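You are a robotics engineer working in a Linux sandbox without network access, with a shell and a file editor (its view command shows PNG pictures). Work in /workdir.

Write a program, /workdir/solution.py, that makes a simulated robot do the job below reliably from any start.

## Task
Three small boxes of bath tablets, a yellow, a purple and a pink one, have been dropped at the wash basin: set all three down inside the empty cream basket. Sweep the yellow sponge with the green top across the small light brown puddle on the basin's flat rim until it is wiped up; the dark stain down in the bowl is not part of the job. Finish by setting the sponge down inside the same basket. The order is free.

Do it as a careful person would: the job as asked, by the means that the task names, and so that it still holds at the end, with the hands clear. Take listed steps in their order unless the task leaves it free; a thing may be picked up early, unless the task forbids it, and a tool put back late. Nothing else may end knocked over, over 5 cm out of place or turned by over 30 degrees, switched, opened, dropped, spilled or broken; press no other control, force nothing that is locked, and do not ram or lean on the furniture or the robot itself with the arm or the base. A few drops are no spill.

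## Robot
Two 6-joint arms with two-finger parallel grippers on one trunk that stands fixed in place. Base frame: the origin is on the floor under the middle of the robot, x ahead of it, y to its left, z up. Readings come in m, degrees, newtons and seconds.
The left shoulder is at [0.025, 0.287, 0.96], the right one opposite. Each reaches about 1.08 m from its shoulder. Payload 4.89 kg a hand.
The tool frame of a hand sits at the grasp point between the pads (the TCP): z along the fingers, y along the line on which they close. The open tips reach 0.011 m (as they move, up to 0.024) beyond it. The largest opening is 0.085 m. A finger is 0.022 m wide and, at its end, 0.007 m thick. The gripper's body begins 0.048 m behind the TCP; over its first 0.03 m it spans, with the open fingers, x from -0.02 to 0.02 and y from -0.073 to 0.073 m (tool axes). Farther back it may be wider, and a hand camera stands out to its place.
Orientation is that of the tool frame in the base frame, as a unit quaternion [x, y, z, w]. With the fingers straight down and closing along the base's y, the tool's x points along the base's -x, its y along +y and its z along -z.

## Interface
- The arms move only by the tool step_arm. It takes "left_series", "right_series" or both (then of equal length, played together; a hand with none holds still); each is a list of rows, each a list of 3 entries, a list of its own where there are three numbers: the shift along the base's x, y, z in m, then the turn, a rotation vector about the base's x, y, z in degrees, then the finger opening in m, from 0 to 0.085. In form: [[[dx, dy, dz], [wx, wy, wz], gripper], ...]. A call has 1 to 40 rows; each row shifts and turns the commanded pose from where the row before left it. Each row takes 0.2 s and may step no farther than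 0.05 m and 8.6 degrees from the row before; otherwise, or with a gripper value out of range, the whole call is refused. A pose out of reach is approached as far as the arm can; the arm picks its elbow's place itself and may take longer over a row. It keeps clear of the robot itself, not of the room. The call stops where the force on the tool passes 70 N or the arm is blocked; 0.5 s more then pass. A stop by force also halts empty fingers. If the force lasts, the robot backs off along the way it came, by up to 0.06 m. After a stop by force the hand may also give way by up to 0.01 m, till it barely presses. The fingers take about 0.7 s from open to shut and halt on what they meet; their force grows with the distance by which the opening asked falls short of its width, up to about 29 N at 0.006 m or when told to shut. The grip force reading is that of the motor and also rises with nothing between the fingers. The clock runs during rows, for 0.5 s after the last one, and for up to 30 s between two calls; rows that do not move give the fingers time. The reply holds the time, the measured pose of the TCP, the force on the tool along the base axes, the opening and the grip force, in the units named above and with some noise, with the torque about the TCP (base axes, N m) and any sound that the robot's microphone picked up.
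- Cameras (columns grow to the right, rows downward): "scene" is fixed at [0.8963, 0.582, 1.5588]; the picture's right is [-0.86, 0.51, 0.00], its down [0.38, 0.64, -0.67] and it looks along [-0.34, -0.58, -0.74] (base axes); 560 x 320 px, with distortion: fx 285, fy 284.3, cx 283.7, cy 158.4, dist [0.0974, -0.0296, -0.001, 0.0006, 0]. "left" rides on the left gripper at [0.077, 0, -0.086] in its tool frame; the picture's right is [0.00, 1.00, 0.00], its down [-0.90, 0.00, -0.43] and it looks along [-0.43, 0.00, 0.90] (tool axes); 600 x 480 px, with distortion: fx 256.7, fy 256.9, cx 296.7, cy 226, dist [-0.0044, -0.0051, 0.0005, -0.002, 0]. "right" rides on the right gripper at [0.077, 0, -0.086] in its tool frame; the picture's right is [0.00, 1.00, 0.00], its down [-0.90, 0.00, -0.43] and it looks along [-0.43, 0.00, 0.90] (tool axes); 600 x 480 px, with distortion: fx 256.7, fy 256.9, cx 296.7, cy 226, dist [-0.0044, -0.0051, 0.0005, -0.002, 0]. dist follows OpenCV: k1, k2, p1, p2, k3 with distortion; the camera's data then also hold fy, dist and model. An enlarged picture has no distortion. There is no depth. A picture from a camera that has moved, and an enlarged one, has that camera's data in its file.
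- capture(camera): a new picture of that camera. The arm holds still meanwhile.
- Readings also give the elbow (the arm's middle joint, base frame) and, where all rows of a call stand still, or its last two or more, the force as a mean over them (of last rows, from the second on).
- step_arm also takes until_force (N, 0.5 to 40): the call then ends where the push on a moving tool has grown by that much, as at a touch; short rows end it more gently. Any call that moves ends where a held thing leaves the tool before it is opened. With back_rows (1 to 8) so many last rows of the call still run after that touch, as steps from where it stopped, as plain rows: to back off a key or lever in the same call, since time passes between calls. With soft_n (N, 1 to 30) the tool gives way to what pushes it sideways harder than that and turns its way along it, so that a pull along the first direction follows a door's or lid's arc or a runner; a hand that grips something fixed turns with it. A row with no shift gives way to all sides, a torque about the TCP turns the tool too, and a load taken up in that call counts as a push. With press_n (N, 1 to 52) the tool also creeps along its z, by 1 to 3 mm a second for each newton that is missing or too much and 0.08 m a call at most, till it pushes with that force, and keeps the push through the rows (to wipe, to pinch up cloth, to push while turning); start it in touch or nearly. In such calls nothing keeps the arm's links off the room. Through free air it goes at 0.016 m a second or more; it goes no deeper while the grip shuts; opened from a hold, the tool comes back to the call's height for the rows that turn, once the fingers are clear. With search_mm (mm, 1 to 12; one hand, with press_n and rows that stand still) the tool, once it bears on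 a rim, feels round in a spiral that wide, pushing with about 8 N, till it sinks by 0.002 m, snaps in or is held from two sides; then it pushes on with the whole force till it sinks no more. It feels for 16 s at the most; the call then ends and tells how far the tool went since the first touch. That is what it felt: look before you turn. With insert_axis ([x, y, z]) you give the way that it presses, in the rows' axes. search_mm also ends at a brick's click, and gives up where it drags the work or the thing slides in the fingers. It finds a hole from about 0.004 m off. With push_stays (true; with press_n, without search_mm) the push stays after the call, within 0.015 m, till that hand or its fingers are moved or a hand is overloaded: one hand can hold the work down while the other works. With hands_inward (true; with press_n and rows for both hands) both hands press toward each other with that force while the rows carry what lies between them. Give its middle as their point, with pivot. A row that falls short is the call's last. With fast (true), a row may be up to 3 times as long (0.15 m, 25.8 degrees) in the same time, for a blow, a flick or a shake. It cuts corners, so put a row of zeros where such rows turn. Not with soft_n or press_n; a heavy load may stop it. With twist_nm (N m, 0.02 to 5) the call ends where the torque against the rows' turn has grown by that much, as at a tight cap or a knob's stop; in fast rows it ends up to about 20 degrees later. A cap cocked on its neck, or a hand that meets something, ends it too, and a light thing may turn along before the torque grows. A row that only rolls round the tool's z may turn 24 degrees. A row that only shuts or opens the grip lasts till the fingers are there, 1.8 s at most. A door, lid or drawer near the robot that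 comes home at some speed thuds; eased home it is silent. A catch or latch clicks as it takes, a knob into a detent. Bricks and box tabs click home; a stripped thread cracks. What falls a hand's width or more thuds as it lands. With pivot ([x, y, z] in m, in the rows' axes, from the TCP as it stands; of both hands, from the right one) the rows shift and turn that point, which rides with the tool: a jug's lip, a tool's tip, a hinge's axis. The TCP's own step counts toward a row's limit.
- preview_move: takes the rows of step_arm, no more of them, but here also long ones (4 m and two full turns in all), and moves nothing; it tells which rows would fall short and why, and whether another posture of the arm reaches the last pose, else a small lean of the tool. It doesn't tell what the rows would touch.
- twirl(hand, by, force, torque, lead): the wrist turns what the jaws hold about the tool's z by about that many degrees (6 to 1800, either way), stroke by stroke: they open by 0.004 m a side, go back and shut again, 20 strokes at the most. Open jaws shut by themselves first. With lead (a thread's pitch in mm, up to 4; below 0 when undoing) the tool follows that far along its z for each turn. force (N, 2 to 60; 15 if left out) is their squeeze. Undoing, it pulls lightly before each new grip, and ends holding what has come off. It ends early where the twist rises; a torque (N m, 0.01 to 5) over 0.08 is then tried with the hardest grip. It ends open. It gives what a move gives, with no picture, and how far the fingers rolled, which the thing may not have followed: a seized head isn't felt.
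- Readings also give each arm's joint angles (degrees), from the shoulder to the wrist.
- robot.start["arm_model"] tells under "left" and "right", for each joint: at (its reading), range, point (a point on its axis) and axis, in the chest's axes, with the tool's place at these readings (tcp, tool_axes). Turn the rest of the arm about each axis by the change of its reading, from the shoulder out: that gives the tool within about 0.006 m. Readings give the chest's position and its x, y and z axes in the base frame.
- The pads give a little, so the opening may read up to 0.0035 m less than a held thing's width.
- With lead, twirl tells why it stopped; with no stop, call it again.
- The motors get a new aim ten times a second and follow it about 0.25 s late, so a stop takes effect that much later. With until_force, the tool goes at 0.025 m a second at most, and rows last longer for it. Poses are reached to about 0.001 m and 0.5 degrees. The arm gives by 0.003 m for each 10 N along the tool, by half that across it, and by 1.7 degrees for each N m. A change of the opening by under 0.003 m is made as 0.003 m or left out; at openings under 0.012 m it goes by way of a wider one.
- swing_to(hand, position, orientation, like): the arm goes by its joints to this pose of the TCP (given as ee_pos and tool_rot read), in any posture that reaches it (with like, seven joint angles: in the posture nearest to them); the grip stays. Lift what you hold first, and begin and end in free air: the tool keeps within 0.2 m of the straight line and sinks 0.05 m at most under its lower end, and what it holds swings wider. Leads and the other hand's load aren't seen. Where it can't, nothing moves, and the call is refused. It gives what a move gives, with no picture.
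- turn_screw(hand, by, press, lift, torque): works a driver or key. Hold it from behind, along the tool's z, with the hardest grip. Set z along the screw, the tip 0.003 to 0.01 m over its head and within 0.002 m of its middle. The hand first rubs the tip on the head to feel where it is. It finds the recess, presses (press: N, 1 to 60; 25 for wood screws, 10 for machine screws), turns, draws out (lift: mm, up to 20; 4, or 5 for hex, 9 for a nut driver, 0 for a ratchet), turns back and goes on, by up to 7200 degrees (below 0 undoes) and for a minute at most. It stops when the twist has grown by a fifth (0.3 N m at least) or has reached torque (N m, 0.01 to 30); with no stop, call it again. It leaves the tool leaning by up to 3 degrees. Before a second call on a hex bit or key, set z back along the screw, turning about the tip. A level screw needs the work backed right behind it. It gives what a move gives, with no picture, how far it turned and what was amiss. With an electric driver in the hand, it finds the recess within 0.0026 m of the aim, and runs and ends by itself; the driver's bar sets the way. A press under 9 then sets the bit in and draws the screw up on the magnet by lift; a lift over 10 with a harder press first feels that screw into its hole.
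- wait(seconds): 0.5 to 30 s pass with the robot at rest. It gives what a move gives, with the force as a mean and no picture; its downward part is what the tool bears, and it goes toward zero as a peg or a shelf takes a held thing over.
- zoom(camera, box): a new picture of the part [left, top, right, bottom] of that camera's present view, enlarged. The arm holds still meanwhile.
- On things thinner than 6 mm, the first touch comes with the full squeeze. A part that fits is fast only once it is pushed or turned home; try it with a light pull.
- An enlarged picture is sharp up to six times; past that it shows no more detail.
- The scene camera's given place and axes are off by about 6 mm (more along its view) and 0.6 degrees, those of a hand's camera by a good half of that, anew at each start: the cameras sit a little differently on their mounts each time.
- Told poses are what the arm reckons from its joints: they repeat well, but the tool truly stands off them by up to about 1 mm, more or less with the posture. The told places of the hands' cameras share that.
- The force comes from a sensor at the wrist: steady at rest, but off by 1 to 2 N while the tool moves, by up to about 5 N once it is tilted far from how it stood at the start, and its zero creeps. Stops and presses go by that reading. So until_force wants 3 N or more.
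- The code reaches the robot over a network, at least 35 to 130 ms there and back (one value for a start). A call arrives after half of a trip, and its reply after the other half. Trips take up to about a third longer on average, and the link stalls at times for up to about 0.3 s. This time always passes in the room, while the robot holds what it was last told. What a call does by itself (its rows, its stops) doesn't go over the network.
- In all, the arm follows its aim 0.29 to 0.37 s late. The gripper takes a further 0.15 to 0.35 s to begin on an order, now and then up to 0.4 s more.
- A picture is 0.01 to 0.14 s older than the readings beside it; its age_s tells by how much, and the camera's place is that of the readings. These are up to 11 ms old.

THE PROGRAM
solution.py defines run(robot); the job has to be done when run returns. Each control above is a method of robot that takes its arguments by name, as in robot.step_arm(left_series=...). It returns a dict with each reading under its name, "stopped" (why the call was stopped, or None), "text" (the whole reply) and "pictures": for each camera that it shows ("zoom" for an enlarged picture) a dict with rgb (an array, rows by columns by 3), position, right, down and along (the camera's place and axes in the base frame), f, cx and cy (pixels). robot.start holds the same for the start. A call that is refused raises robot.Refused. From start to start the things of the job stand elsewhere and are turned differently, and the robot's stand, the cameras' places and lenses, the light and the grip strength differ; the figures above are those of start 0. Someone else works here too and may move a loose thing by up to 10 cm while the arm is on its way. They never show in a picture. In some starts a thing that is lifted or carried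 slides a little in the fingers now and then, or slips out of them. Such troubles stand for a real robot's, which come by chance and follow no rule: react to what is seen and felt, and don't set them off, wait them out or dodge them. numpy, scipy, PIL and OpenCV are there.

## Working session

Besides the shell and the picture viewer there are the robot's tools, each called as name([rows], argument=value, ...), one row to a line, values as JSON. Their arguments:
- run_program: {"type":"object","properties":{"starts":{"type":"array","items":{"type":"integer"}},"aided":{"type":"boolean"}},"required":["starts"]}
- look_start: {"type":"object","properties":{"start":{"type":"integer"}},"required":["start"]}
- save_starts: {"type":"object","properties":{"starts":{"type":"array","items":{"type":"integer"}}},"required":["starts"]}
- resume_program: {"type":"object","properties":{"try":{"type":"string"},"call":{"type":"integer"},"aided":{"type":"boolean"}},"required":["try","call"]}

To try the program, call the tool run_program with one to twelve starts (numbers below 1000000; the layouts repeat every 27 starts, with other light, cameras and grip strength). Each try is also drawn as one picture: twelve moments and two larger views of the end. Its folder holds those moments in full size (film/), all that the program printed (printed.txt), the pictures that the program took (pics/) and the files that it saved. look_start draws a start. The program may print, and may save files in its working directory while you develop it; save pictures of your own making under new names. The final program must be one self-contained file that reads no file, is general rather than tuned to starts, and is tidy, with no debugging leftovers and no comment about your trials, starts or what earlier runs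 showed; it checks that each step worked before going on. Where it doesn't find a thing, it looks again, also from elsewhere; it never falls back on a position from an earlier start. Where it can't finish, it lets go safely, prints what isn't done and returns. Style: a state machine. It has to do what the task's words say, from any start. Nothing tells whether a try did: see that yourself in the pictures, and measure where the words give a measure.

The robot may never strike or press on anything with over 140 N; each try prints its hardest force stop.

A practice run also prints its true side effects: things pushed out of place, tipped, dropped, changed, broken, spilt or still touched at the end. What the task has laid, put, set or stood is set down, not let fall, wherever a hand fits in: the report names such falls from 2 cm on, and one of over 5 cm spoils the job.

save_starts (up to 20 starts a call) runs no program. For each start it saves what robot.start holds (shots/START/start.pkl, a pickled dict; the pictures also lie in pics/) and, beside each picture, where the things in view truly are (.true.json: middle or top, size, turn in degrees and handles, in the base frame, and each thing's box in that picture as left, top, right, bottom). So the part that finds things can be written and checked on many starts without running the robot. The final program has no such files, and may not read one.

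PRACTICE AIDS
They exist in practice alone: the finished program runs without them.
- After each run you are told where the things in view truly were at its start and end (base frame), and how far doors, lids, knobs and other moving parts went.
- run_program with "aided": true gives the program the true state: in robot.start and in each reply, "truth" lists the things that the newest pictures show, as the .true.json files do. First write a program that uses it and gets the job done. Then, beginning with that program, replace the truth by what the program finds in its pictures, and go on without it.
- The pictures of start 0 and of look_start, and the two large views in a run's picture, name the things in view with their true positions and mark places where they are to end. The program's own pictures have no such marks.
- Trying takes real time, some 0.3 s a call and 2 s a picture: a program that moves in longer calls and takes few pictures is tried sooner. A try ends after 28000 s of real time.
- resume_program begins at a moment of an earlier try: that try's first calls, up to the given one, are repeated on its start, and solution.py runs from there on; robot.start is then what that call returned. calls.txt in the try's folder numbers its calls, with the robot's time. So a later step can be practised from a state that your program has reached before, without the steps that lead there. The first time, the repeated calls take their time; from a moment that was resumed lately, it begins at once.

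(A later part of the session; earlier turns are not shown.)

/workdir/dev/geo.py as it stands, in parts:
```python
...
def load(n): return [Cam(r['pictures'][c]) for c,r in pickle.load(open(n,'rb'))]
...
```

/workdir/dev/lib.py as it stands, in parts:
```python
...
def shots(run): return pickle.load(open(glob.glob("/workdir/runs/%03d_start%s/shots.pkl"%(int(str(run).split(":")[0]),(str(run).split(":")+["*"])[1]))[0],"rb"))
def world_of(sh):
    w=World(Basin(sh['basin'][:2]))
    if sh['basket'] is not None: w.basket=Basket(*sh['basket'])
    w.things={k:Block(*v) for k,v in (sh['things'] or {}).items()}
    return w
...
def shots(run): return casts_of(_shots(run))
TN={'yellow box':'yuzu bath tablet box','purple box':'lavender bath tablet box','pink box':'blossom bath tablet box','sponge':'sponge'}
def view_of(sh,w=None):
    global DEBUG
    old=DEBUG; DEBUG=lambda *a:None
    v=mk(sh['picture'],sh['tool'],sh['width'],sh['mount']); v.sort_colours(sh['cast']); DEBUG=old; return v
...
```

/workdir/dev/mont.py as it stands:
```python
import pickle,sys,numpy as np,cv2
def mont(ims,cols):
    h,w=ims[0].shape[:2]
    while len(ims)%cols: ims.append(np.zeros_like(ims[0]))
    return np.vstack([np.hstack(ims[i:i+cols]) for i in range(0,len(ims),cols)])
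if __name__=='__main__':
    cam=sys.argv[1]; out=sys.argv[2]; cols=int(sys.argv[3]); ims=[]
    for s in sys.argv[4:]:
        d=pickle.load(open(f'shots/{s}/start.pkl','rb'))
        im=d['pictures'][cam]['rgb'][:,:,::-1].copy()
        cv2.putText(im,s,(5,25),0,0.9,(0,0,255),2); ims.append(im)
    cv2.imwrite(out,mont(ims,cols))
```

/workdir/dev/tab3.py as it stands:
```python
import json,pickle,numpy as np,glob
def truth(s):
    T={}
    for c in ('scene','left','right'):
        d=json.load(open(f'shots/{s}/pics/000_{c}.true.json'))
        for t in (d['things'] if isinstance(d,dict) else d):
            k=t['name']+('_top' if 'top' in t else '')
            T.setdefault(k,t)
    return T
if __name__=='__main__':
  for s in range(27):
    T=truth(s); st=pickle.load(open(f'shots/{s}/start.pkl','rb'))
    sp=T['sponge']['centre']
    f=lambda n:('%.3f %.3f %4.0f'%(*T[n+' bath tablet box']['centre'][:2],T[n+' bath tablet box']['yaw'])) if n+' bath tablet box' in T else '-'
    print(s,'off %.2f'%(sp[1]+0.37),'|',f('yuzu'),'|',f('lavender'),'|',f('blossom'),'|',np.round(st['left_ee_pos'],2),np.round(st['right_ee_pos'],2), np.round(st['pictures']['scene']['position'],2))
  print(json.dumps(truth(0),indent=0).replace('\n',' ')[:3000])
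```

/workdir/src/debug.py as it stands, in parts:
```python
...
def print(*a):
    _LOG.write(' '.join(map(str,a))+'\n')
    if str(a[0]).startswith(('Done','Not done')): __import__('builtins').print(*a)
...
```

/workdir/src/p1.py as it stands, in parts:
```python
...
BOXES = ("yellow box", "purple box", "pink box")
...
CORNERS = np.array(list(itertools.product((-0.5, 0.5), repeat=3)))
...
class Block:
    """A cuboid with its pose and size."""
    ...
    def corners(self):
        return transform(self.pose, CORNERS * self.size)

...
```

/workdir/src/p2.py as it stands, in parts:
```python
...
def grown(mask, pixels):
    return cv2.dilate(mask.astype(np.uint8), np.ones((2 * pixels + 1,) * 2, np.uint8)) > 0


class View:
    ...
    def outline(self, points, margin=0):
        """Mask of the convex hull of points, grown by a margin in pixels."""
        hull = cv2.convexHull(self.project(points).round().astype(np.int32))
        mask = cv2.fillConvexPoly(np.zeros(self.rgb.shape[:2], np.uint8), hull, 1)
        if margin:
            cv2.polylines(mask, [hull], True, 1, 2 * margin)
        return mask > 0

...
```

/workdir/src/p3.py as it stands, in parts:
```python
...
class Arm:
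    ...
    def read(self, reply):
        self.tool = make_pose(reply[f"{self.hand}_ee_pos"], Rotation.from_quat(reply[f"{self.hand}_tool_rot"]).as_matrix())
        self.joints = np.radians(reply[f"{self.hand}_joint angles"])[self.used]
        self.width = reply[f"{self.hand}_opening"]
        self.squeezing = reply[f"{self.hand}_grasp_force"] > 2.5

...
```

```bash
cd /workdir && python dev/skim.py 18 123 124 125 127 128 | cut -c1-190 | head -130
```

```text
== 018_start123
13:   !! TEST DROP purple box [0.8259, 0.2815, 1.036]
14:carry, purple box: the left arm was stopped: test drop
16:   #5 held purple box 0.34 NO [0.837 0.285 0.965] thin-elev 9 err [  9  17 141] g 0.0 w 0.0539 adj [-26.  10.  43.] 7
17:recover, purple box: it is not in the hand
57:   !! TEST DROP yellow box [0.8195, -0.0229, 0.7354]
58:grasp, yellow box: the left arm was stopped: test drop
60:   #20 held yellow box 0.87 [ 0.82  -0.024  0.675] thin-elev 7 err [ 0 -1  2] g 0.0 w 0.0539 adj [-1. -0. 74.] 6
61:recover, yellow box: it is not in the hand
72:   !! TEST DROP yellow box [0.6845, -0.0145, 0.7889]
73:carry, yellow box: the left arm was stopped: test drop
75:   #25 held yellow box 0.79 [ 0.707 -0.017  0.729] thin-elev 0 err [-14   0  56] g 0.0 w 0.014 adj [-16. -16.  29.] 21
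77:   #26 held yellow box 0.62 [ 0.713 -0.053  0.714] thin-elev 0 err [ -8 -36  41] g 0.1 w 0.014 adj [ 97. -19.  10.] 15
78:carry, yellow box: it is not in the hand
== 018_start124
11:   !! TEST DROP yellow box [0.8513, -0.0205, 0.7615]
12:grasp, yellow box: the left arm was stopped: test drop
14:   #4 held yellow box 0.86 [ 0.855 -0.018  0.674] thin-elev 2 err [ 0 -1  1] g 0.0 w 0.0545 adj [38. -1. 67.] 2
15:recover, yellow box: it is not in the hand
25:   !! moved skin milk bottle [1.054, 0.287, 1.188] [1.109, 0.287, 1.188] -93.0 -89.0
30:   !! moved skin milk bottle [1.109, 0.287, 1.188] [1.054, 0.287, 1.188] -89.0 -93.0
31:   !! moved skin milk bottle [1.054, 0.287, 1.188] [1.109, 0.287, 1.188] -93.0 -89.0
44:   !! moved skin milk bottle [1.109, 0.287, 1.188] [1.054, 0.287, 1.188] -89.0 -93.0
45:   !! moved skin milk bottle [1.054, 0.287, 1.188] [1.109, 0.287, 1.188] -93.0 -89.0
50:   !! moved skin milk bottle [1.109, 0.287, 1.188] [1.054, 0.287, 1.188] -89.0 -93.0
51:   !! moved skin milk bottle [1.054, 0.287, 1.188] [1.109, 0.287, 1.188] -93.0 -89.0
64:   !! moved skin milk bottle [1.109, 0.287, 1.188] [1.054, 0.287, 1.188] -89.0 -93.0
65:   !! moved skin milk bottle [1.054, 0.287, 1.188] [1.109, 0.287, 1.188] -93.0 -89.0
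69:   .. touch at [0.8321, 0.2318, 0.8463] g 4.7 dz 4
70:   !! moved skin milk bottle [1.109, 0.287, 1.188] [1.054, 0.287, 1.188] -89.0 -93.0
71:   !! moved skin milk bottle [1.054, 0.287, 1.188] [1.109, 0.287, 1.188] -93.0 -89.0
102:   !! moved skin milk bottle [1.109, 0.287, 1.188] [1.054, 0.287, 1.188] -89.0 -93.0
110:   !! moved skin milk bottle [1.054, 0.287, 1.188] [1.109, 0.287, 1.188] -93.0 -89.0
== 018_start125
13:   !! TEST DROP yellow box [0.8488, 0.231, 0.9505]
14:carry, yellow box: the left arm was stopped: test drop
16:   #5 held yellow box 0.00 NO [0.849 0.233 0.928] thin-elev 0 err [ 46 108 267] g 0.1 w 0.0535 adj [ 0. -0.  0.] 0
17:recover, yellow box: it is not in the hand
25:   !! TEST DROP purple box [0.7325, -0.1119, 0.7595]
26:grasp, purple box: the left arm was stopped: test drop
28:   #8 held purple box 0.84 [ 0.739 -0.113  0.673] thin-elev 1 err [0 0 0] g 0.1 w 0.0535 adj [38. -5. 69.] 1
29:recover, purple box: it is not in the hand
33:[60s cpu 8] APPROACH yellow box left room 10 lean 52 w 0.06 tipped -90 camup False
34:~   #9 thing yellow box 0.98 [0.803 0.125 0.663] thin-elev 74 err [0 0 2]
36:[65s cpu 10] APPROACH yellow box left room 10 lean 45 w 0.06 tipped 90 camup True
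37:~   #10 thing yellow box 0.99 [0.803 0.125 0.663] thin-elev 74 err [0 0 2]
42:   !! TEST DROP yellow box [0.8015, 0.1107, 0.9573]
43:carry, yellow box: the left arm was stopped: test drop
45:   #13 held yellow box 0.54 NO [0.799 0.089 0.806] thin-elev 72 err [ -7 -27 146] g 0.1 w 0.0545 adj [-139.   -2.   36.] 34
46:recover, yellow box: it is not in the hand
59:   #18 thing pink box 0.60 [0.661 0.01  0.682] thin-elev 10 err [-23 -26   9]
62:[131s cpu 18] APPROACH yellow box left room 10 lean 52 w 0.06 tipped -90 camup False
63:~   #19 thing yellow box 0.98 [0.806 0.117 0.66 ] thin-elev 79 err [0 1 0]
65:[136s cpu 19] APPROACH yellow box left room 10 lean 52 w 0.06 tipped -90 camup False
66:~   #20 thing yellow box 0.99 [0.806 0.117 0.66 ] thin-elev 79 err [0 1 0]
74:   #24 thing pink box 0.84 [0.661 0.01  0.682] thin-elev 10 err [-23 -26   9]
97:~   #32 thing pink box 0.61 [0.661 0.047 0.71 ] thin-elev 26 err [-23  11  37]
98:grasp, pink box: it is not between the fingers
== 018_start127
13:   !! TEST DROP purple box [0.8287, 0.2951, 0.9599]
14:carry, purple box: the left arm was stopped: test drop
16:   #5 held purple box 0.65 [0.832 0.302 0.846] thin-elev 2 err [-2  1 22] g 0.1 w 0.0544 adj [-45.   4.  82.] 1
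17:recover, purple box: it is not in the hand
42:   !! TEST DROP yellow box [0.7152, 0.0301, 0.8987]
43:carry, yellow box: the left arm was stopped: test drop
45:   #15 held yellow box 0.36 NO [0.712 0.04  0.805] thin-elev 9 err [ -7   5 132] g 0.1 w 0.0544 adj [-37.  10.  62.] 8
46:recover, yellow box: it is not in the hand
58:   !! TEST DROP pink box [0.7105, 0.0237, 0.8255]
59:carry, pink box: the left arm was stopped: test drop
61:   #20 held pink box 0.00 NO [0.712 0.026 0.802] thin-elev 4 err [-27  83 129] g 0.0 w 0.0139 adj [ 0. -0.  0.] 0
62:recover, pink box: it is not in the hand
78:   .. touch at [0.826, 0.2965, 0.9019] g 5.4 dz 58
80:set_down, yellow box: something is in its way
== 018_start128
54:   !! TEST DROP pink box [0.71, 0.0874, 0.7436]
55:grasp, pink box: the left arm was stopped: test drop
57:   #20 held pink box 0.80 [0.709 0.087 0.667] thin-elev 3 err [ 0 -1 -6] g 0.0 w 0.054 adj [23.  1. 79.] 3
58:recover, pink box: it is not in the hand
69:   !! TEST DROP pink box [0.7157, 0.0859, 0.9413]
70:carry, pink box: the left arm was stopped: test drop
72:   #25 held pink box 0.25 NO [0.719 0.087 0.825] thin-elev 36 err [  3   5 152] g 0.0 w 0.054 adj [-30.   2.  88.] 36
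73:recover, pink box: it is not in the hand
84:   !! TEST DROP pink box [0.7369, 0.1036, 0.8474]
85:carry, pink box: the left arm was stopped: test drop
87:   #30 held pink box 0.64 [0.734 0.094 0.741] thin-elev 23 err [ 7  4 68] g 0.1 w 0.054 adj [-25.  -9.  79.] 24
88:recover, pink box: it is not in the hand
```

```bash
cd /workdir && sed -n 10,100p runs/018_start127/log.txt | cut -c1-170; echo; sed -n 50,112p runs/018_start125/log.txt | cut -c1-170
```

```text
   #3 thing purple box 0.96 [ 0.692 -0.111  0.673] thin-elev 0 err [1 1 0] true tilt 0 dyaw -0
   #4 held purple box 0.98 [ 0.692 -0.112  0.757] thin-elev 1 err [1 1 1] g 4.9 w 0.0558 adj [ 0.  0. -1.] 1
[26s cpu 4] CARRY purple box 
   !! TEST DROP purple box [0.8287, 0.2951, 0.9599]
carry, purple box: the left arm was stopped: test drop
[38s cpu 4] RECOVER purple box 
   #5 held purple box 0.65 [0.832 0.302 0.846] thin-elev 2 err [-2  1 22] g 0.1 w 0.0544 adj [-45.   4.  82.] 1
recover, purple box: it is not in the hand
[38s cpu 4] RECOVER purple box 
[40s cpu 4] CHOOSE purple box 
[40s cpu 4] PLAN yellow box 
[40s cpu 6] APPROACH yellow box left room 10 lean 0 w 0.06 tipped 0 camup False
   #6 thing yellow box 0.98 [ 0.809 -0.066  0.673] thin-elev 0 err [0 1 0] true tilt 0 dyaw -0
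[47s cpu 7] PLAN yellow box 
[47s cpu 9] APPROACH yellow box left room 10 lean 0 w 0.06 tipped 0 camup False
   #7 thing yellow box 0.99 [ 0.809 -0.066  0.673] thin-elev 0 err [0 1 0] true tilt 0 dyaw -0
[50s cpu 9] GRASP yellow box 
   #8 thing yellow box 0.95 [ 0.81  -0.064  0.673] thin-elev 0 err [1 3 0] true tilt 0 dyaw -1
   #9 held yellow box 0.97 [ 0.81  -0.066  0.755] thin-elev 1 err [ 2  1 -1] g 5.6 w 0.0558 adj [-0.  0.  2.] 1
[60s cpu 10] CARRY yellow box 
   #10 held yellow box 0.98 [0.712 0.032 0.757] thin-elev 0 err [ 1  1 -1] g 4.5 w 0.0558 adj [ 1. -0.  1.] 0
[68s cpu 11] SET_DOWN yellow box [0.713 0.031 0.673] uv [-0.088 -0.216] lean 1 w 0.0558
   .. touch at [0.7146, 0.0309, 0.6974] g 5.4 dz -2
   #11 thing yellow box 0.98 [0.712 0.031 0.673] thin-elev 0 err [0 0 0]
[80s cpu 11] CHOOSE yellow box 
[80s cpu 11] PLAN yellow box 
[80s cpu 12] APPROACH yellow box left room 10 lean 30 w 0.06 tipped 0 camup True
   #12 thing yellow box 0.99 [0.712 0.031 0.673] thin-elev 0 err [0 0 0]
[83s cpu 12] GRASP yellow box 
   #13 thing yellow box 0.98 [0.712 0.032 0.673] thin-elev 0 err [0 1 0]
   #14 held yellow box 0.98 [0.711 0.031 0.758] thin-elev 1 err [0 1 2] g 5.3 w 0.0558 adj [ 1. -0. -0.] 1
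[93s cpu 13] CARRY yellow box 
   !! TEST DROP yellow box [0.7152, 0.0301, 0.8987]
carry, yellow box: the left arm was stopped: test drop
[98s cpu 13] RECOVER yellow box 
   #15 held yellow box 0.36 NO [0.712 0.04  0.805] thin-elev 9 err [ -7   5 132] g 0.1 w 0.0544 adj [-37.  10.  62.] 8
recover, yellow box: it is not in the hand
[98s cpu 13] RECOVER yellow box 
[100s cpu 13] CHOOSE yellow box 
[100s cpu 13] PLAN pink box 
[100s cpu 14] APPROACH pink box left room 10 lean 38 w 0.022 tipped 0 camup False
   #16 thing pink box 0.96 [ 0.864 -0.227  0.673] thin-elev 0 err [1 0 0] true tilt 0 dyaw -0
[106s cpu 14] GRASP pink box 
   #17 thing pink box 0.93 [ 0.864 -0.226  0.673] thin-elev 0 err [1 1 0] true tilt 0 dyaw -1
   #18 held pink box 0.97 [ 0.863 -0.226  0.758] thin-elev 0 err [0 2 1] g 8.0 w 0.0153 adj [ 0. -0. -0.] 0
[116s cpu 15] CARRY pink box 
   #19 held pink box 0.95 [0.714 0.031 0.758] thin-elev 0 err [ 0 -2  1] g 6.6 w 0.0153 adj [ 1. -1. -0.] 0
[126s cpu 16] CARRY pink box 
   !! TEST DROP pink box [0.7105, 0.0237, 0.8255]
carry, pink box: the left arm was stopped: test drop
[132s cpu 17] RECOVER pink box 
   #20 held pink box 0.00 NO [0.712 0.026 0.802] thin-elev 4 err [-27  83 129] g 0.0 w 0.0139 adj [ 0. -0.  0.] 0
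recover, pink box: it is not in the hand
[132s cpu 17] RECOVER pink box 
[135s cpu 17] CHOOSE pink box 
[135s cpu 17] PLAN yellow box 
[135s cpu 17] APPROACH yellow box left room 10 lean 30 w 0.06 tipped 0 camup True
   #21 thing yellow box 0.98 [0.723 0.037 0.673] thin-elev 0 err [1 0 0]
[140s cpu 18] PLAN yellow box 
[140s cpu 18] APPROACH yellow box left room 10 lean 30 w 0.06 tipped 0 camup True
   #22 thing yellow box 0.99 [0.723 0.037 0.673] thin-elev 0 err [1 0 0]
[142s cpu 19] GRASP yellow box 
   #23 thing yellow box 0.96 [0.723 0.038 0.673] thin-elev 0 err [1 1 0]
   #24 held yellow box 0.98 [0.722 0.037 0.759] thin-elev 2 err [1 1 3] g 5.1 w 0.0551 adj [ 1.  0. -0.] 2
[153s cpu 19] CARRY yellow box 
   #25 held yellow box 0.98 [0.825 0.301 0.908] thin-elev 0 err [1 1 3] g 5.2 w 0.0551 adj [0. 0. 0.] 0
   #25 basket 0.94/0.91 [0.773 0.254 5.98 ] err [-2. -1.] -0.0
[164s cpu 20] SET_DOWN yellow box [0.825 0.301 0.823] uv [0.054 0.04 ] lean 32 w 0.0551
   .. touch at [0.826, 0.2965, 0.9019] g 5.4 dz 58
   #26 held yellow box 0.97 [0.826 0.301 0.881] thin-elev 0 err [1 2 2] g 5.4 w 0.0558 adj [-0. -0.  0.] 0
set_down, yellow box: something is in its way
[167s cpu 20] RECOVER yellow box 
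   #27 held yellow box 0.98 [0.825 0.301 0.901] thin-elev 0 err [0 2 3] g 4.9 w 0.0551 adj [ 0. -0.  0.] 0
[168s cpu 20] CARRY yellow box 
   #28 held yellow box 0.98 [0.788 0.031 0.758] thin-elev 0 err [1 2 2] g 5.0 w 0.0551 adj [-0. -0. -0.] 0
[179s cpu 21] SET_DOWN yellow box [0.788 0.031 0.673] uv [-0.014 -0.224] lean 33 w 0.0551
   .. touch at [0.7868, 0.0271, 0.6952] g 5.9 dz 1
   #29 thing yellow box 0.98 [0.787 0.033 0.673] thin-elev 0 err [0 2 0]
[190s cpu 21] CHOOSE yellow box 
[190s cpu 22] PLAN yellow box 
[190s cpu 22] APPROACH yellow box left room 10 lean 30 w 0.06 tipped 0 camup False
   #30 thing yellow box 0.98 [0.788 0.031 0.673] thin-elev 0 err [1 0 0]
[199s cpu 23] GRASP yellow box 
   #31 thing yellow box 0.98 [0.788 0.031 0.673] thin-elev 0 err [1 0 0]
   #32 held yellow box 0.99 [0.787 0.032 0.757] thin-elev 0 err [1 1 1] g 5.5 w 0.0558 adj [ 0. -0.  0.] 0
[210s cpu 23] CARRY yellow box 
   #33 held yellow box 0.99 [0.825 0.298 0.907] thin-elev 1 err [0 1 0] g 4.8 w 0.0558 adj [1. 0. 1.] 0
   #33 basket 0.95/0.95 [0.774 0.262 8.199] err [-1.  7.] 2.2
[218s cpu 24] CARRY yellow box 
   #34 held yellow box 0.99 [0.829 0.264 0.908] thin-elev 1 err [0 1 0] g 5.6 w 0.0558 adj [ 0. -0.  0.] 0
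   #34 basket 0.92/0.91 [0.774 0.258 7.327] err [-1.  3.] 1.3

[94s cpu 13] APPROACH pink box left room 10 lean 22 w 0.022 tipped 0 camup False
   #14 thing pink box 0.98 [ 0.859 -0.142  0.673] thin-elev 0 err [-3  0  0] true tilt 0 dyaw -0
[102s cpu 14] GRASP pink box 
   #15 thing pink box 0.94 [ 0.859 -0.142  0.673] thin-elev 0 err [-3  0  0] true tilt 0 dyaw -0
   #16 held pink box 0.96 [ 0.86  -0.141  0.757] thin-elev 0 err [-2  0 -1] g 5.6 w 0.0158 adj [-0. -1.  0.] 0
[112s cpu 14] CARRY pink box 
   #17 held pink box 0.94 [0.685 0.033 0.759] thin-elev 0 err [ 0 -2  1] g 5.3 w 0.0155 adj [-0. -1. -0.] 0
[120s cpu 16] SET_DOWN pink box [0.684 0.034 0.673] uv [-0.121 -0.26 ] lean 22 w 0.0155
   .. touch at [0.682, 0.0304, 0.6983] g 4.9 dz -1
   #18 thing pink box 0.60 [0.661 0.01  0.682] thin-elev 10 err [-23 -26   9]
[131s cpu 16] CHOOSE pink box 
[131s cpu 17] PLAN yellow box 
[131s cpu 18] APPROACH yellow box left room 10 lean 52 w 0.06 tipped -90 camup False
   #19 thing yellow box 0.98 [0.806 0.117 0.66 ] thin-elev 79 err [0 1 0]
[136s cpu 18] PLAN yellow box 
[136s cpu 19] APPROACH yellow box left room 10 lean 52 w 0.06 tipped -90 camup False
   #20 thing yellow box 0.99 [0.806 0.117 0.66 ] thin-elev 79 err [0 1 0]
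[138s cpu 20] GRASP yellow box 
   #21 thing yellow box 0.97 [0.806 0.115 0.659] thin-elev 80 err [ 0 -1 -1]
   #22 held yellow box 0.98 [0.806 0.117 0.744] thin-elev 78 err [0 1 1] g 3.8 w 0.0551 adj [1. 0. 1.] 1
[149s cpu 20] CARRY yellow box 
   #23 held yellow box 0.94 [0.81  0.085 0.758] thin-elev 0 err [ 1 -1 -1] g 3.3 w 0.0551 adj [0. 0. 0.] 0
[164s cpu 22] SET_DOWN yellow box [0.809 0.084 0.673] uv [ 0.009 -0.225] lean 53 w 0.0551
   .. touch at [0.8055, 0.0653, 0.6775] g 3.7 dz -3
   #24 thing pink box 0.84 [0.661 0.01  0.682] thin-elev 10 err [-23 -26   9]
   #24 thing yellow box 0.98 [0.809 0.085 0.673] thin-elev 0 err [-1  0  0]
[175s cpu 22] CHOOSE yellow box 
[175s cpu 22] PLAN yellow box 
[175s cpu 22] APPROACH yellow box left room 10 lean 30 w 0.06 tipped 0 camup True
   #25 thing yellow box 0.99 [0.81  0.085 0.673] thin-elev 0 err [0 0 0]
[178s cpu 23] GRASP yellow box 
   #26 thing yellow box 0.98 [0.81  0.085 0.673] thin-elev 0 err [0 0 0]
   #27 held yellow box 0.99 [0.809 0.085 0.757] thin-elev 0 err [0 0 1] g 5.2 w 0.0554 adj [-1. -0.  0.] 0
[188s cpu 24] CARRY yellow box 
   #28 held yellow box 0.99 [0.824 0.349 0.907] thin-elev 1 err [-1  0  0] g 5.1 w 0.0554 adj [-0. -0.  1.] 1
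   #28 basket 0.93/0.91 [0.774 0.305 5.793] err [-1. -0.] -0.2
[199s cpu 25] SET_DOWN yellow box [0.825 0.349 0.823] uv [0.054 0.037] lean 31 w 0.0554
   .. touch at [0.8259, 0.346, 0.8456] g 5.3 dz 0
   #29 thing yellow box 0.98 [0.827 0.353 0.823] thin-elev 0 err [ 0  2 -1]
[210s cpu 25] CHOOSE yellow box 
[210s cpu 25] PLAN pink box 
[210s cpu 26] APPROACH pink box left room 10 lean 30 w 0.06 tipped 0 camup True
   #30 thing pink box 0.84 [0.683 0.037 0.673] thin-elev 0 err [-1  1  0]
[217s cpu 26] PLAN pink box 
[217s cpu 26] APPROACH pink box left room 10 lean 30 w 0.06 tipped 0 camup True
   #31 thing pink box 0.88 [0.682 0.037 0.673] thin-elev 0 err [-2  1  0]
[222s cpu 27] GRASP pink box 
   #32 thing pink box 0.61 [0.661 0.047 0.71 ] thin-elev 26 err [-23  11  37]
grasp, pink box: it is not between the fingers
[227s cpu 27] RECOVER pink box 
[230s cpu 27] CHOOSE pink box 
   #33 thing purple box 0.95 [ 0.737 -0.112  0.673] thin-elev 0 err [-2  1  0]
[235s cpu 28] PLAN purple box 
[235s cpu 28] APPROACH purple box left room 10 lean 16 w 0.06 tipped 0 camup False
   #34 thing purple box 0.97 [ 0.738 -0.113  0.673] thin-elev 0 err [-1  0  0]
[238s cpu 28] GRASP purple box 
   #35 thing purple box 0.95 [ 0.737 -0.113  0.673] thin-elev 0 err [-2  0  0]
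   #36 held purple box 0.98 [ 0.737 -0.111  0.756] thin-elev 0 err [-1  0  0] g 4.8 w 0.0554 adj [1. 0. 2.] 0
[248s cpu 28] CARRY purple box 
   #37 held purple box 0.98 [0.828 0.319 0.907] thin-elev 0 err [ 0  0 -1] g 5.0 w 0.0554 adj [-1.  0.  1.] 0
   #37 basket 0.94/0.91 [0.772 0.309 6.979] err [-3.  4.] 1.0
[259s cpu 29] SET_DOWN purple box [0.828 0.317 0.823] uv [0.054 0.005] lean 15 w 0.0554
   .. touch at [0.8293, 0.3143, 0.8488] g 4.5 dz -0
```

```bash
cd /workdir && sed -n 28,135p runs/018_start129/log.txt | cut -c1-170; echo; sed -n 70,80p runs/018_start123/log.txt | cut -c1-170
```

```text
   #9 held purple box 0.96 [ 0.689 -0.098  0.758] thin-elev 0 err [0 0 2] g 5.4 w 0.0557 adj [-1.  0. -1.] 0
[65s cpu 9] CARRY purple box 
   !! TEST DROP purple box [0.8275, 0.3469, 0.9606]
carry, purple box: the left arm was stopped: test drop
[88s cpu 10] RECOVER purple box 
   !! moved soap basket_top [0.775, 0.305, 0.793] [0.773, 0.321, 0.793] -78.0
   !! moved soap basket [0.771, 0.305, 0.833] [0.769, 0.321, 0.833] -84.0 -78.0
   #10 held purple box 0.55 [0.843 0.33  0.855] thin-elev 47 err [-13 -26  50] g 0.1 w 0.0541 adj [ 51. -13.  70.] 47
recover, purple box: it is not in the hand
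[88s cpu 10] RECOVER purple box 
[90s cpu 10] CHOOSE purple box 
[90s cpu 10] PLAN yellow box 
[90s cpu 10] APPROACH yellow box left room 10 lean 30 w 0.06 tipped 0 camup False
   #11 thing yellow box 0.97 [0.753 0.015 0.673] thin-elev 0 err [0 0 0]
[95s cpu 11] GRASP yellow box 
   #12 thing yellow box 0.98 [0.753 0.015 0.673] thin-elev 0 err [0 0 0]
   !! TEST DROP yellow box [0.7536, 0.0118, 0.7311]
grasp, yellow box: the left arm was stopped: test drop
[106s cpu 11] RECOVER yellow box 
   #13 held yellow box 0.86 [0.753 0.015 0.674] thin-elev 1 err [0 0 1] g 0.0 w 0.0541 adj [38.  1. 68.] 1
recover, yellow box: it is not in the hand
[108s cpu 11] RECOVER yellow box 
[111s cpu 11] CHOOSE yellow box 
[111s cpu 11] PLAN pink box 
[111s cpu 11] APPROACH pink box left room 7 lean 22 w 0.06 tipped 0 camup False
   #14 thing pink box 0.95 [ 0.81  -0.157  0.673] thin-elev 0 err [-2  1  0] true tilt 0 dyaw -1
[118s cpu 12] GRASP pink box 
   #15 thing pink box 0.96 [ 0.813 -0.157  0.673] thin-elev 0 err [1 1 0] true tilt 0 dyaw -1
   #16 held pink box 0.96 [ 0.811 -0.157  0.758] thin-elev 0 err [-1  2  2] g 5.6 w 0.0557 adj [-1.  0.  0.] 0
[128s cpu 12] CARRY pink box 
   #17 held pink box 0.98 [0.825 0.35  0.907] thin-elev 0 err [ 0 -1  2] g 4.8 w 0.0557 adj [0. 0. 1.] 0
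   #17 basket 0.95/0.89 [ 0.774  0.324 13.322] err [1. 3.] 1.3
   #18 basket 0.91/0.77 [ 0.773  0.323 11.714] err [-0.  2.] -0.3
   #18 basket 0.91/0.91 [ 0.773  0.323 11.978] err [-0.  2.] -0.0
[145s cpu 14] CARRY pink box 
   #19 held pink box 0.97 [0.818 0.302 0.908] thin-elev 0 err [1 0 2] g 4.4 w 0.0557 adj [-0. -0.  0.] 0
[155s cpu 15] SET_DOWN pink box [0.818 0.301 0.823] uv [ 0.04 -0.03] lean 22 w 0.0557
   .. touch at [0.8187, 0.2973, 0.8482] g 4.9 dz 1
   #20 thing pink box 0.95 [0.819 0.299 0.823] thin-elev 0 err [ 1  0 -1]
[166s cpu 16] CHOOSE pink box 
[166s cpu 16] PLAN purple box 
plan, purple box: no grasp with room round it
[166s cpu 16] RECOVER purple box 
[166s cpu 16] CHOOSE purple box 
[166s cpu 16] PLAN yellow box 
[166s cpu 17] APPROACH yellow box left room 10 lean 30 w 0.06 tipped 0 camup False
   #21 thing yellow box 0.99 [0.753 0.015 0.673] thin-elev 0 err [0 0 0]
[172s cpu 17] PLAN yellow box 
[172s cpu 17] APPROACH yellow box left room 10 lean 30 w 0.06 tipped 0 camup False
   #22 thing yellow box 0.99 [0.753 0.015 0.673] thin-elev 0 err [0 0 0]
[174s cpu 18] GRASP yellow box 
   #23 thing yellow box 0.98 [0.753 0.015 0.673] thin-elev 0 err [0 0 0]
   #24 held yellow box 0.99 [0.753 0.015 0.758] thin-elev 0 err [ 0 -1  2] g 4.5 w 0.0559 adj [0. 0. 0.] 0
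[184s cpu 18] CARRY yellow box 
   #25 held yellow box 0.99 [0.818 0.37  0.908] thin-elev 0 err [0 0 2] g 4.9 w 0.0559 adj [-0.  0.  0.] 0
   #25 basket 0.91/0.88 [ 0.772  0.347 11.342] err [-1. 26.] -0.7
   #26 basket 0.91/0.91 [ 0.773  0.323 11.672] err [-0.  2.] -0.3
   #26 basket 0.91/0.91 [ 0.773  0.322 11.756] err [-0.  1.] -0.2
[202s cpu 20] CARRY yellow box 
   .. left t 214.8 [0.7062, 0.0825, 0.6957] F [0.2, 0.2, 1.4] w 0.0559 g 5.1 stopped in row 32 (left hand): TOUCH the row's line, as far along as the tool got
carry, yellow box: no free place to set it down
[220s cpu 20] RECOVER yellow box 
[220s cpu 20] CHOOSE yellow box 
[220s cpu 20] PLAN purple box 
plan, purple box: no grasp with room round it
[220s cpu 21] RECOVER purple box 
[220s cpu 21] CHOOSE purple box 
   !! moved yuzu bath tablet box [0.749, 0.284, 0.998] [0.696, 0.055, 0.656] None
   #27 thing yellow box 0.97 [0.696 0.057 0.654] thin-elev 90 err [ 0  2 -2]
[227s cpu 21] PLAN yellow box 
[227s cpu 22] APPROACH yellow box left room 10 lean 52 w 0.06 tipped 90 camup True
   #28 thing yellow box 0.97 [0.695 0.056 0.654] thin-elev 90 err [-1  1 -2]
[231s cpu 23] GRASP yellow box 
   #29 thing yellow box 0.97 [0.695 0.057 0.654] thin-elev 90 err [-1  2 -2]
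   #30 held yellow box 0.97 [0.696 0.057 0.741] thin-elev 90 err [0 1 1] g 2.5 w 0.0547 adj [ 2. -0. -0.] 1
[241s cpu 23] CARRY yellow box 
   #31 held yellow box 0.97 [0.707 0.087 0.756] thin-elev 0 err [ 0  0 -1] g 2.5 w 0.0547 adj [ 0. -0.  2.] 0
[252s cpu 24] SET_DOWN yellow box [0.707 0.085 0.673] uv [-0.113 -0.219] lean 51 w 0.0547
   .. touch at [0.7042, 0.0679, 0.6815] g 2.4 dz -3
   #32 thing yellow box 0.98 [0.707 0.082 0.673] thin-elev 0 err [0 1 0]
[264s cpu 24] CHOOSE yellow box 
[264s cpu 24] PLAN yellow box 
[264s cpu 24] APPROACH yellow box left room 10 lean 30 w 0.06 tipped 0 camup False
   #33 thing yellow box 0.99 [0.707 0.081 0.673] thin-elev 0 err [0 0 0]
[266s cpu 25] GRASP yellow box 
   #34 thing yellow box 0.99 [0.707 0.081 0.673] thin-elev 0 err [0 0 0]
   #35 held yellow box 0.98 [0.706 0.082 0.756] thin-elev 0 err [0 0 0] g 3.5 w 0.0552 adj [2. 0. 1.] 0
[276s cpu 25] CARRY yellow box 
   #36 held yellow box 0.99 [0.818 0.37  0.908] thin-elev 0 err [0 0 1] g 3.0 w 0.0552 adj [ 0. -0.  0.] 0
   #36 basket 0.92/0.88 [ 0.772  0.348 11.132] err [-1. 27.] -0.9
   #37 basket 0.91/0.91 [ 0.773  0.322 11.596] err [-0.  1.] -0.4
   #37 basket 0.91/0.91 [ 0.773  0.322 11.589] err [-0.  1.] -0.4
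[293s cpu 26] CARRY yellow box 
   .. left t 305.7 [0.7061, 0.0827, 0.6962] F [0.5, -0.7, 1.2] w 0.0552 g 3.1 stopped in row 32 (left hand): TOUCH the row's line, as far along as the tool got
carry, yellow box: no free place to set it down
[311s cpu 27] RECOVER yellow box 
[311s cpu 27] CHOOSE yellow box 
[311s cpu 27] PLAN purple box 
plan, purple box: no grasp with room round it
[311s cpu 27] RECOVER purple box 
[311s cpu 27] CHOOSE purple box 
   !! moved yuzu bath tablet box [0.748, 0.284, 0.999] [0.693, 0.048, 0.656] None
   #38 thing yellow box 0.98 [0.693 0.049 0.654] thin-elev 90 err [ 0  1 -2]
[317s cpu 28] PLAN yellow box 
[317s cpu 28] APPROACH yellow box left room 10 lean 52 w 0.06 tipped 90 camup True
   #39 thing yellow box 0.97 [0.693 0.049 0.654] thin-elev 90 err [ 0  1 -2]
[322s cpu 29] GRASP yellow box 
   #40 thing yellow box 0.98 [0.693 0.048 0.654] thin-elev 90 err [ 0  0 -2]

   #24 held yellow box 0.98 [ 0.818 -0.023  0.755] thin-elev 0 err [-2 -1 -2] g 5.6 w 0.0161 adj [ 1. -0.  3.] 0
[161s cpu 21] CARRY yellow box 
   !! TEST DROP yellow box [0.6845, -0.0145, 0.7889]
carry, yellow box: the left arm was stopped: test drop
[167s cpu 22] RECOVER yellow box 
   #25 held yellow box 0.79 [ 0.707 -0.017  0.729] thin-elev 0 err [-14   0  56] g 0.0 w 0.014 adj [-16. -16.  29.] 21
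[167s cpu 22] CARRY yellow box 
   #26 held yellow box 0.62 [ 0.713 -0.053  0.714] thin-elev 0 err [ -8 -36  41] g 0.1 w 0.014 adj [ 97. -19.  10.] 15
carry, yellow box: it is not in the hand
[172s cpu 23] RECOVER yellow box 
[175s cpu 23] CHOOSE yellow box 
```

```bash
cd /workdir && python dev/show.py 18:125:18 30 32 && grep -h "held" runs/01[4-7]_*/log.txt | grep -v " NO " | awk '{for(i=1;i<=NF;i++) if($i=="g") print $(i+1)}' | sort -n | awk '{a[int($1)]++} END{for(k in a) print k,a[k]}' | sort -n; grep -H "held" runs/01[0-7]_*/log.txt | grep -E " g (0\.|1\.|2\.[0-4])" | cut -c1-200 | head -30
```

```text
0 6
2 5
3 11
4 79
5 83
6 20
7 4
runs/016_start9/log.txt:   .. left t 28.7 [0.6868, -0.1321, 0.778] F [0.7, -0.5, -0.2] w 0.0536 g 0.1 stopped in row 9 (left hand): the held thing left the tool; the commanded pose is now the measured
runs/016_start9/log.txt:   #5 held purple box 0.80 [ 0.685 -0.121  0.669] thin-elev 15 err [-1  4 -4] g 0.1 w 0.0536 adj [37.  3. 80.] 15
runs/017_start115/log.txt:   #22 held pink box 0.94 [0.744 0.097 0.74 ] thin-elev 90 err [0 0 1] g 2.1 w 0.0553 adj [ 2.  0. -1.] 0
runs/017_start121/log.txt:   .. left t 21.7 [0.7992, 0.1314, 0.6949] F [-0.6, 1.7, 0.1] w 0.0543 g 0.1 stopped in row 6 (left hand): the held thing left the tool; the commanded pose is now the measure
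runs/017_start121/log.txt:   #5 held yellow box 0.84 [0.791 0.133 0.711] thin-elev 0 err [-7  1 38] g 0.0 w 0.0543 adj [-20.  -7.  42.] 0
runs/017_start121/log.txt:   .. left t 86.9 [0.8585, -0.0679, 0.7785] F [-0.2, -2.0, -0.2] w 0.054 g 0.0 stopped in row 9 (left hand): the held thing left the tool; the commanded pose is now the measu
runs/017_start121/log.txt:   #13 held pink box 0.79 [ 0.858 -0.077  0.669] thin-elev 8 err [ 2 -2 -4] g 0.0 w 0.054 adj [39. -5. 79.] 7
runs/017_start121/log.txt:   #24 held pink box 0.96 [0.833 0.333 0.908] thin-elev 0 err [0 2 0] g 2.4 w 0.0543 adj [0. 0. 0.] 0
```

View /workdir/dev/m1.png

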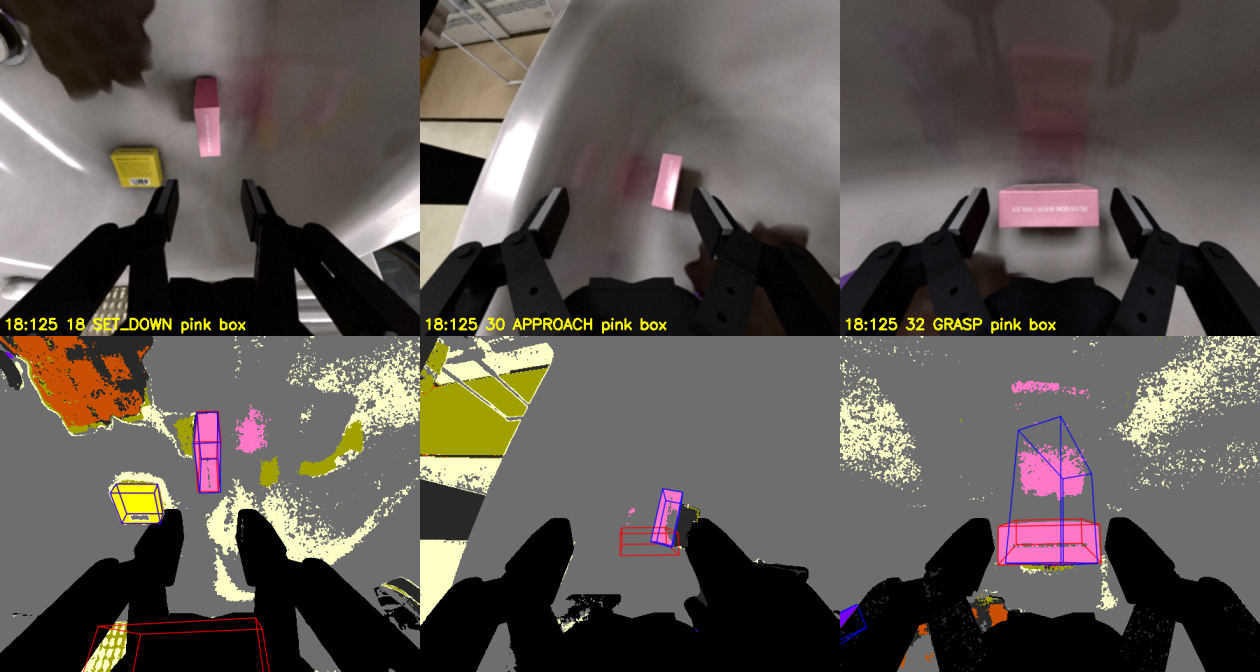

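```bash
cd /workdir && cat > dev/c1.py <<'EOF'
exec(open('/workdir/dev/lib.py').read())
rows=[]
for run in sys.argv[1:]:
    S=shots(run)
    for i,sh in enumerate(S):
        w=world_of(sh); v=view_of(sh,w); hue,vivid,light=v.hsv
        chroma=(vivid*light).astype(np.float32)
        steep=cv2.morphologyEx(chroma,cv2.MORPH_GRADIENT,np.ones((7,7),np.uint8))
        for n in BOXES:
            t=sh['truth'].get(TN[n])
            if not t: continue
            c=np.array(t['centre']); m=v.colour[n]
            cnt,lab=cv2.connectedComponents(m.astype(np.uint8)); rim=m&grown(~m,1)
            sh_=np.bincount(lab[rim],steep[rim],cnt)/(np.bincount(lab[rim],minlength=cnt)+1e-6); ar=np.bincount(lab.ravel(),minlength=cnt)
            ch=np.bincount(lab.ravel(),chroma.ravel(),cnt)/ar
            core=v.outline(c+CORNERS*0.018); wide=v.outline(c+CORNERS*0.2); b=w.things.get(n)
            if sh['grip'] is not None and sh['name']==n: b=Block(sh['tool']@sh['grip'][0],sh['grip'][1])
            if b is None or np.linalg.norm(b.centre-c)>0.005: continue
            own=v.outline(b.corners(),3)
            for k in range(1,cnt):
                if ar[k]<60: continue
                mk_=lab==k; f=(mk_&own).sum()/ar[k]
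                if (mk_&wide).any(): rows.append((run,i,n,ar[k],f,sh_[k],ch[k]))
pickle.dump(rows,open('/workdir/dev/c1.pkl','wb'))
EOF
python dev/c1.py 18:125 18:123 18:127 17:120 17:115 17:110 17:105 17:118 18:129 && python - <<'EOF'
import pickle,numpy as np
R=pickle.load(open('/workdir/dev/c1.pkl','rb'))
for n in('yellow box','purple box','pink box'):
    for lab,sel in(('real',lambda f:f>0.7),('other',lambda f:f<0.2)):
        a=np.array([r[3:] for r in R if r[2]==n and sel(r[4])])
        if len(a): print(n,lab,len(a),'steep',np.percentile(a[:,2],[0,2,10,50,90,98,100]).round(2),'ratio',np.percentile(a[:,2]/a[:,3],[0,2,10,50,90,98,100]).round(2))
print([ (r[0],r[1],r[2],int(r[3]),round(r[5],2),round(r[5]/r[6],2)) for r in R if r[4]>0.7 and r[5]/r[6]<0.45][:30])
EOF
```

```text
yellow box real 228 steep [0.07 0.27 0.39 0.62 0.94 1.34 1.73] ratio [0.17 0.51 0.6  0.77 0.96 1.06 1.19]
yellow box other 6 steep [0.58 0.59 0.6  0.73 0.98 1.07 1.09] ratio [0.93 0.93 0.94 1.03 1.21 1.31 1.33]
purple box real 118 steep [0.17 0.2  0.25 0.33 0.46 0.49 0.56] ratio [0.54 0.6  0.66 0.77 0.94 1.02 1.06]
purple box other 2 steep [0.17 0.18 0.2  0.31 0.43 0.45 0.46] ratio [0.58 0.59 0.64 0.89 1.14 1.19 1.2 ]
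pink box real 198 steep [0.04 0.1  0.2  0.3  0.49 0.62 0.75] ratio [0.16 0.3  0.52 0.71 0.92 1.   1.24]
pink box other 15 steep [0.02 0.03 0.05 0.29 0.48 0.51 0.52] ratio [0.11 0.12 0.18 0.89 1.12 1.18 1.18]
[('18:125', 6, 'pink box', 78, np.float64(0.19), np.float64(0.35)), ('18:125', 8, 'pink box', 134, np.float64(0.18), np.float64(0.38)), ('18:125', 16, 'pink box', 383, np.float64(0.1), np.float64(0.41)), ('18:125', 16, 'pink box', 94, np.float64(0.07), np.float64(0.3)), ('18:125', 23, 'yellow box', 131, np.float64(0.21), np.float64(0.43)), ('18:123', 8, 'pink box', 4055, np.float64(0.12), np.float64(0.42)), ('18:123', 8, 'pink box', 285, np.float64(0.04), np.float64(0.16)), ('18:123', 9, 'pink box', 2766, np.float64(0.1), np.float64(0.34)), ('18:127', 42, 'yellow box', 5704, np.float64(0.23), np.float64(0.38)), ('18:127', 42, 'yellow box', 128, np.float64(0.07), np.float64(0.17)), ('17:105', 2, 'pink box', 147, np.float64(0.14), np.float64(0.24)), ('17:105', 4, 'pink box', 108, np.float64(0.14), np.float64(0.22)), ('17:105', 15, 'pink box', 486, np.float64(0.07), np.float64(0.29)), ('17:105', 15, 'pink box', 75, np.float64(0.09), np.float64(0.35)), ('17:105', 18, 'pink box', 82, np.float64(0.14), np.float64(0.42))]
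```

```bash
cd /workdir && cat dev/a4.py; cat dev/a3.py | head -70; sed -n '/TEST DROP sponge/,+14p' runs/018_start122/log.txt | cut -c1-170 | head -40
```

```text
# chain test for flat boxes
exec(open('/workdir/dev/a3.py').read().split("if __name__")[0])
rng=np.random.default_rng(int(sys.argv[1]))
for k in range(int(sys.argv[2])):
    s=int(rng.integers(27)); w,arms,P,off=setup(s); n='pink box'
    job=Job.__new__(Job); job.world,job.planner,job.arms,job.name,job.dry,job.swept,job.wipes,job.puddle,job.delivered=w,P,arms,n,False,False,0,None,set()
    for j,o in enumerate(('yellow box','purple box')):
        if rng.random()<0.7: w.things[o]=Block(w.basket.pose@make_pose([*P.BOX_SLOTS[j],0.03],turn('z',90)),SIZE[o])
    size=SIZE[n][::-1]
    while True:
        mode=rng.random()
        xy=w.basin.origin[:2]+(rng.uniform(-1,1,2)*[0.11,0.17] if mode<0.75 else [rng.uniform(-0.2,0.1),rng.uniform(0.2,0.45)])
        b=Block(w.resting(np.array([[*xy,rng.uniform(0,90)]]),size)[0],size)
        if b.pose[2,2]>0.99 and (w.basin.beyond_edge(b.corners())<0).all() and min(o.gap(surface_points(b.corners())).min() for o in w.obstacles(n))>0: break
    w.things[n]=b; line=f'{s} {(b.centre-w.basin.origin)} '
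    for step in range(5):
        t=time.time()
        try: job.plan()
        except Trouble as e: line+=f' | {e}'; break
        g=job.grasp; job.grip=g.grip; dt=time.time()-t
        pose,room=job.destination(); w.things[n]=Block(pose,g.grip.size); job.grip=None
        line+=f' | {g.arm.hand[0]} room {g.room*1000:.0f} lean {g.grip.lean:.0f} tip {g.grip.tipped} {dt:.0f}s'
        if w.in_basket(n): line+=' IN'; break
    print(line,flush=True)
exec(open('/workdir/dev/lib.py').read())
NAMES={'yellow box':'yuzu','purple box':'lavender','pink box':'blossom'}
class Fake:
    def __init__(s,st): s.start=st
def setup(s):
    st=start(s); T=truth(s); off=T['sponge']['centre'][1]+0.37
    w=World(Basin([0.775,-0.018+off])); w.basket=Basket(0.775,0.355+off,6)
    for n,k in NAMES.items():
        t=T[k+' bath tablet box']; w.things[n]=Block(make_pose(t['centre'],turn('z',t['yaw'])),t['size'])
    w.things[SPONGE]=Block(make_pose(T['sponge']['centre']),[0.064,0.094,0.032])
    w.stain=grid(np.arange(0.71,0.85,0.01),np.arange(-0.1,0.06,0.01)+off,[0.643])
    arms={h:Arm(Fake(st),h) for h in HANDS}
    for h,p in (('left',(-0.2,0.27,1.1)),('right',(-0.255,-0.242,1.08))):
        a=arms[h]; a.tool=make_pose(w.basin.origin+p,turn('y',180-15*(h=='right'))); a.joints=a.solve(a.tool[None])[0][0]
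    return w,arms,Planner(w,arms),off
if __name__=='__main__':
  for s in map(int,sys.argv[1:]):
    w,arms,P,off=setup(s); L,R=arms['left'],arms['right']
    puddle=grid([0.615,0.69],np.array([-0.40,-0.32])+off,[0.79])
    if s==0:
        for lean in Grip.LEANS:
            g=[x for x in Grip.options('pink box',SIZE['pink box']) if abs(x.lean-abs(lean))<.1][int(lean<0)]
            print(lean,[P.room_to_put(L,'x',[g],np.array([w.basket.pose@make_pose([u,v,.03],turn('z',y)) for y in (90,-90)]))[0]*1000 for u,v in P.BOX_SLOTS])
        gs=Grip.options(SPONGE,SIZE[SPONGE]); print('sponge basket',P.room_to_use(SPONGE,gs,None)*1000,'wipe',P.room_to_use(SPONGE,gs,puddle)*1000)
    line=f'{s}'
    for n in BOXES:
        t=time.time(); g=P.grasp(L,n,lambda gs:P.room_to_use(n,gs,None))
        line+=f' | {n[:4]} '+(f'L {g.room*1000:.0f} lean {g.grip.lean:.0f}' if g else 'none')+f' {time.time()-t:.1f}s'
        if not g or g.room<P.ENOUGH:
            t=time.time(); g=P.grasp(R,n,lambda gs:P.handover_places(R,n,gs,None)[0])
            line+=' R '+(f'{g.room*1000:.0f} w{g.grip.width} lean {g.grip.lean:.0f}' if g else 'none')+f' {time.time()-t:.1f}s'
        if g:
            if g.arm is L: w.things[n]=Block(P.basket_places(n,[g.grip])[1][0],g.grip.size); line+=str(w.basket.inside.local(w.things[n].centre)[:2])
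            else: del w.things[n]
    t=time.time(); g=P.grasp(R,SPONGE,lambda gs:P.room_to_use(SPONGE,gs,puddle))
    line+=' | sp '+(f'{g.room*1000:.0f} lean {g.grip.lean:.0f}' if g else 'none')+f' {time.time()-t:.1f}s'
    if g: t=time.time(); r,p=P.handover_places(R,SPONGE,[g.grip],None); line+=f' {r*1000} {None if p[0] is None else p[0][:2,3]-[0,off]} {time.time()-t:.1f}s'
    print(line,flush=True)
   !! TEST DROP sponge [0.711, -0.4094, 0.87]
wipe, sponge: the right arm was stopped: test drop
[196s cpu 16] RECOVER sponge 
   #24 held sponge 0.86 [ 0.712 -0.422  0.869] thin-elev 26 err [-1 -5 63] true tilt 0 g 0.1 w 0.0424 adj [-16.  -0.  24.] 63
[198s cpu 16] CARRY sponge 
   route right [0, 3, 8, 9] least -94
carry, sponge: no free way for the right arm
[198s cpu 17] RECOVER sponge 
   #25 held sponge 0.93 [ 0.712 -0.423  0.868] thin-elev 26 err [-1 -6 62] true tilt 0 g 0.1 w 0.0424 adj [ 0. -0.  1.] 1
[198s cpu 17] CARRY sponge 
   route right [0, 3, 8, 9] least -94
carry, sponge: no free way for the right arm
[198s cpu 19] RECOVER sponge 
   #26 held sponge 0.94 [ 0.712 -0.424  0.868] thin-elev 26 err [-1 -7 62] true tilt 0 g 0.1 w 0.0424 adj [0. 0. 0.] 0
[198s cpu 19] CARRY sponge 
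```

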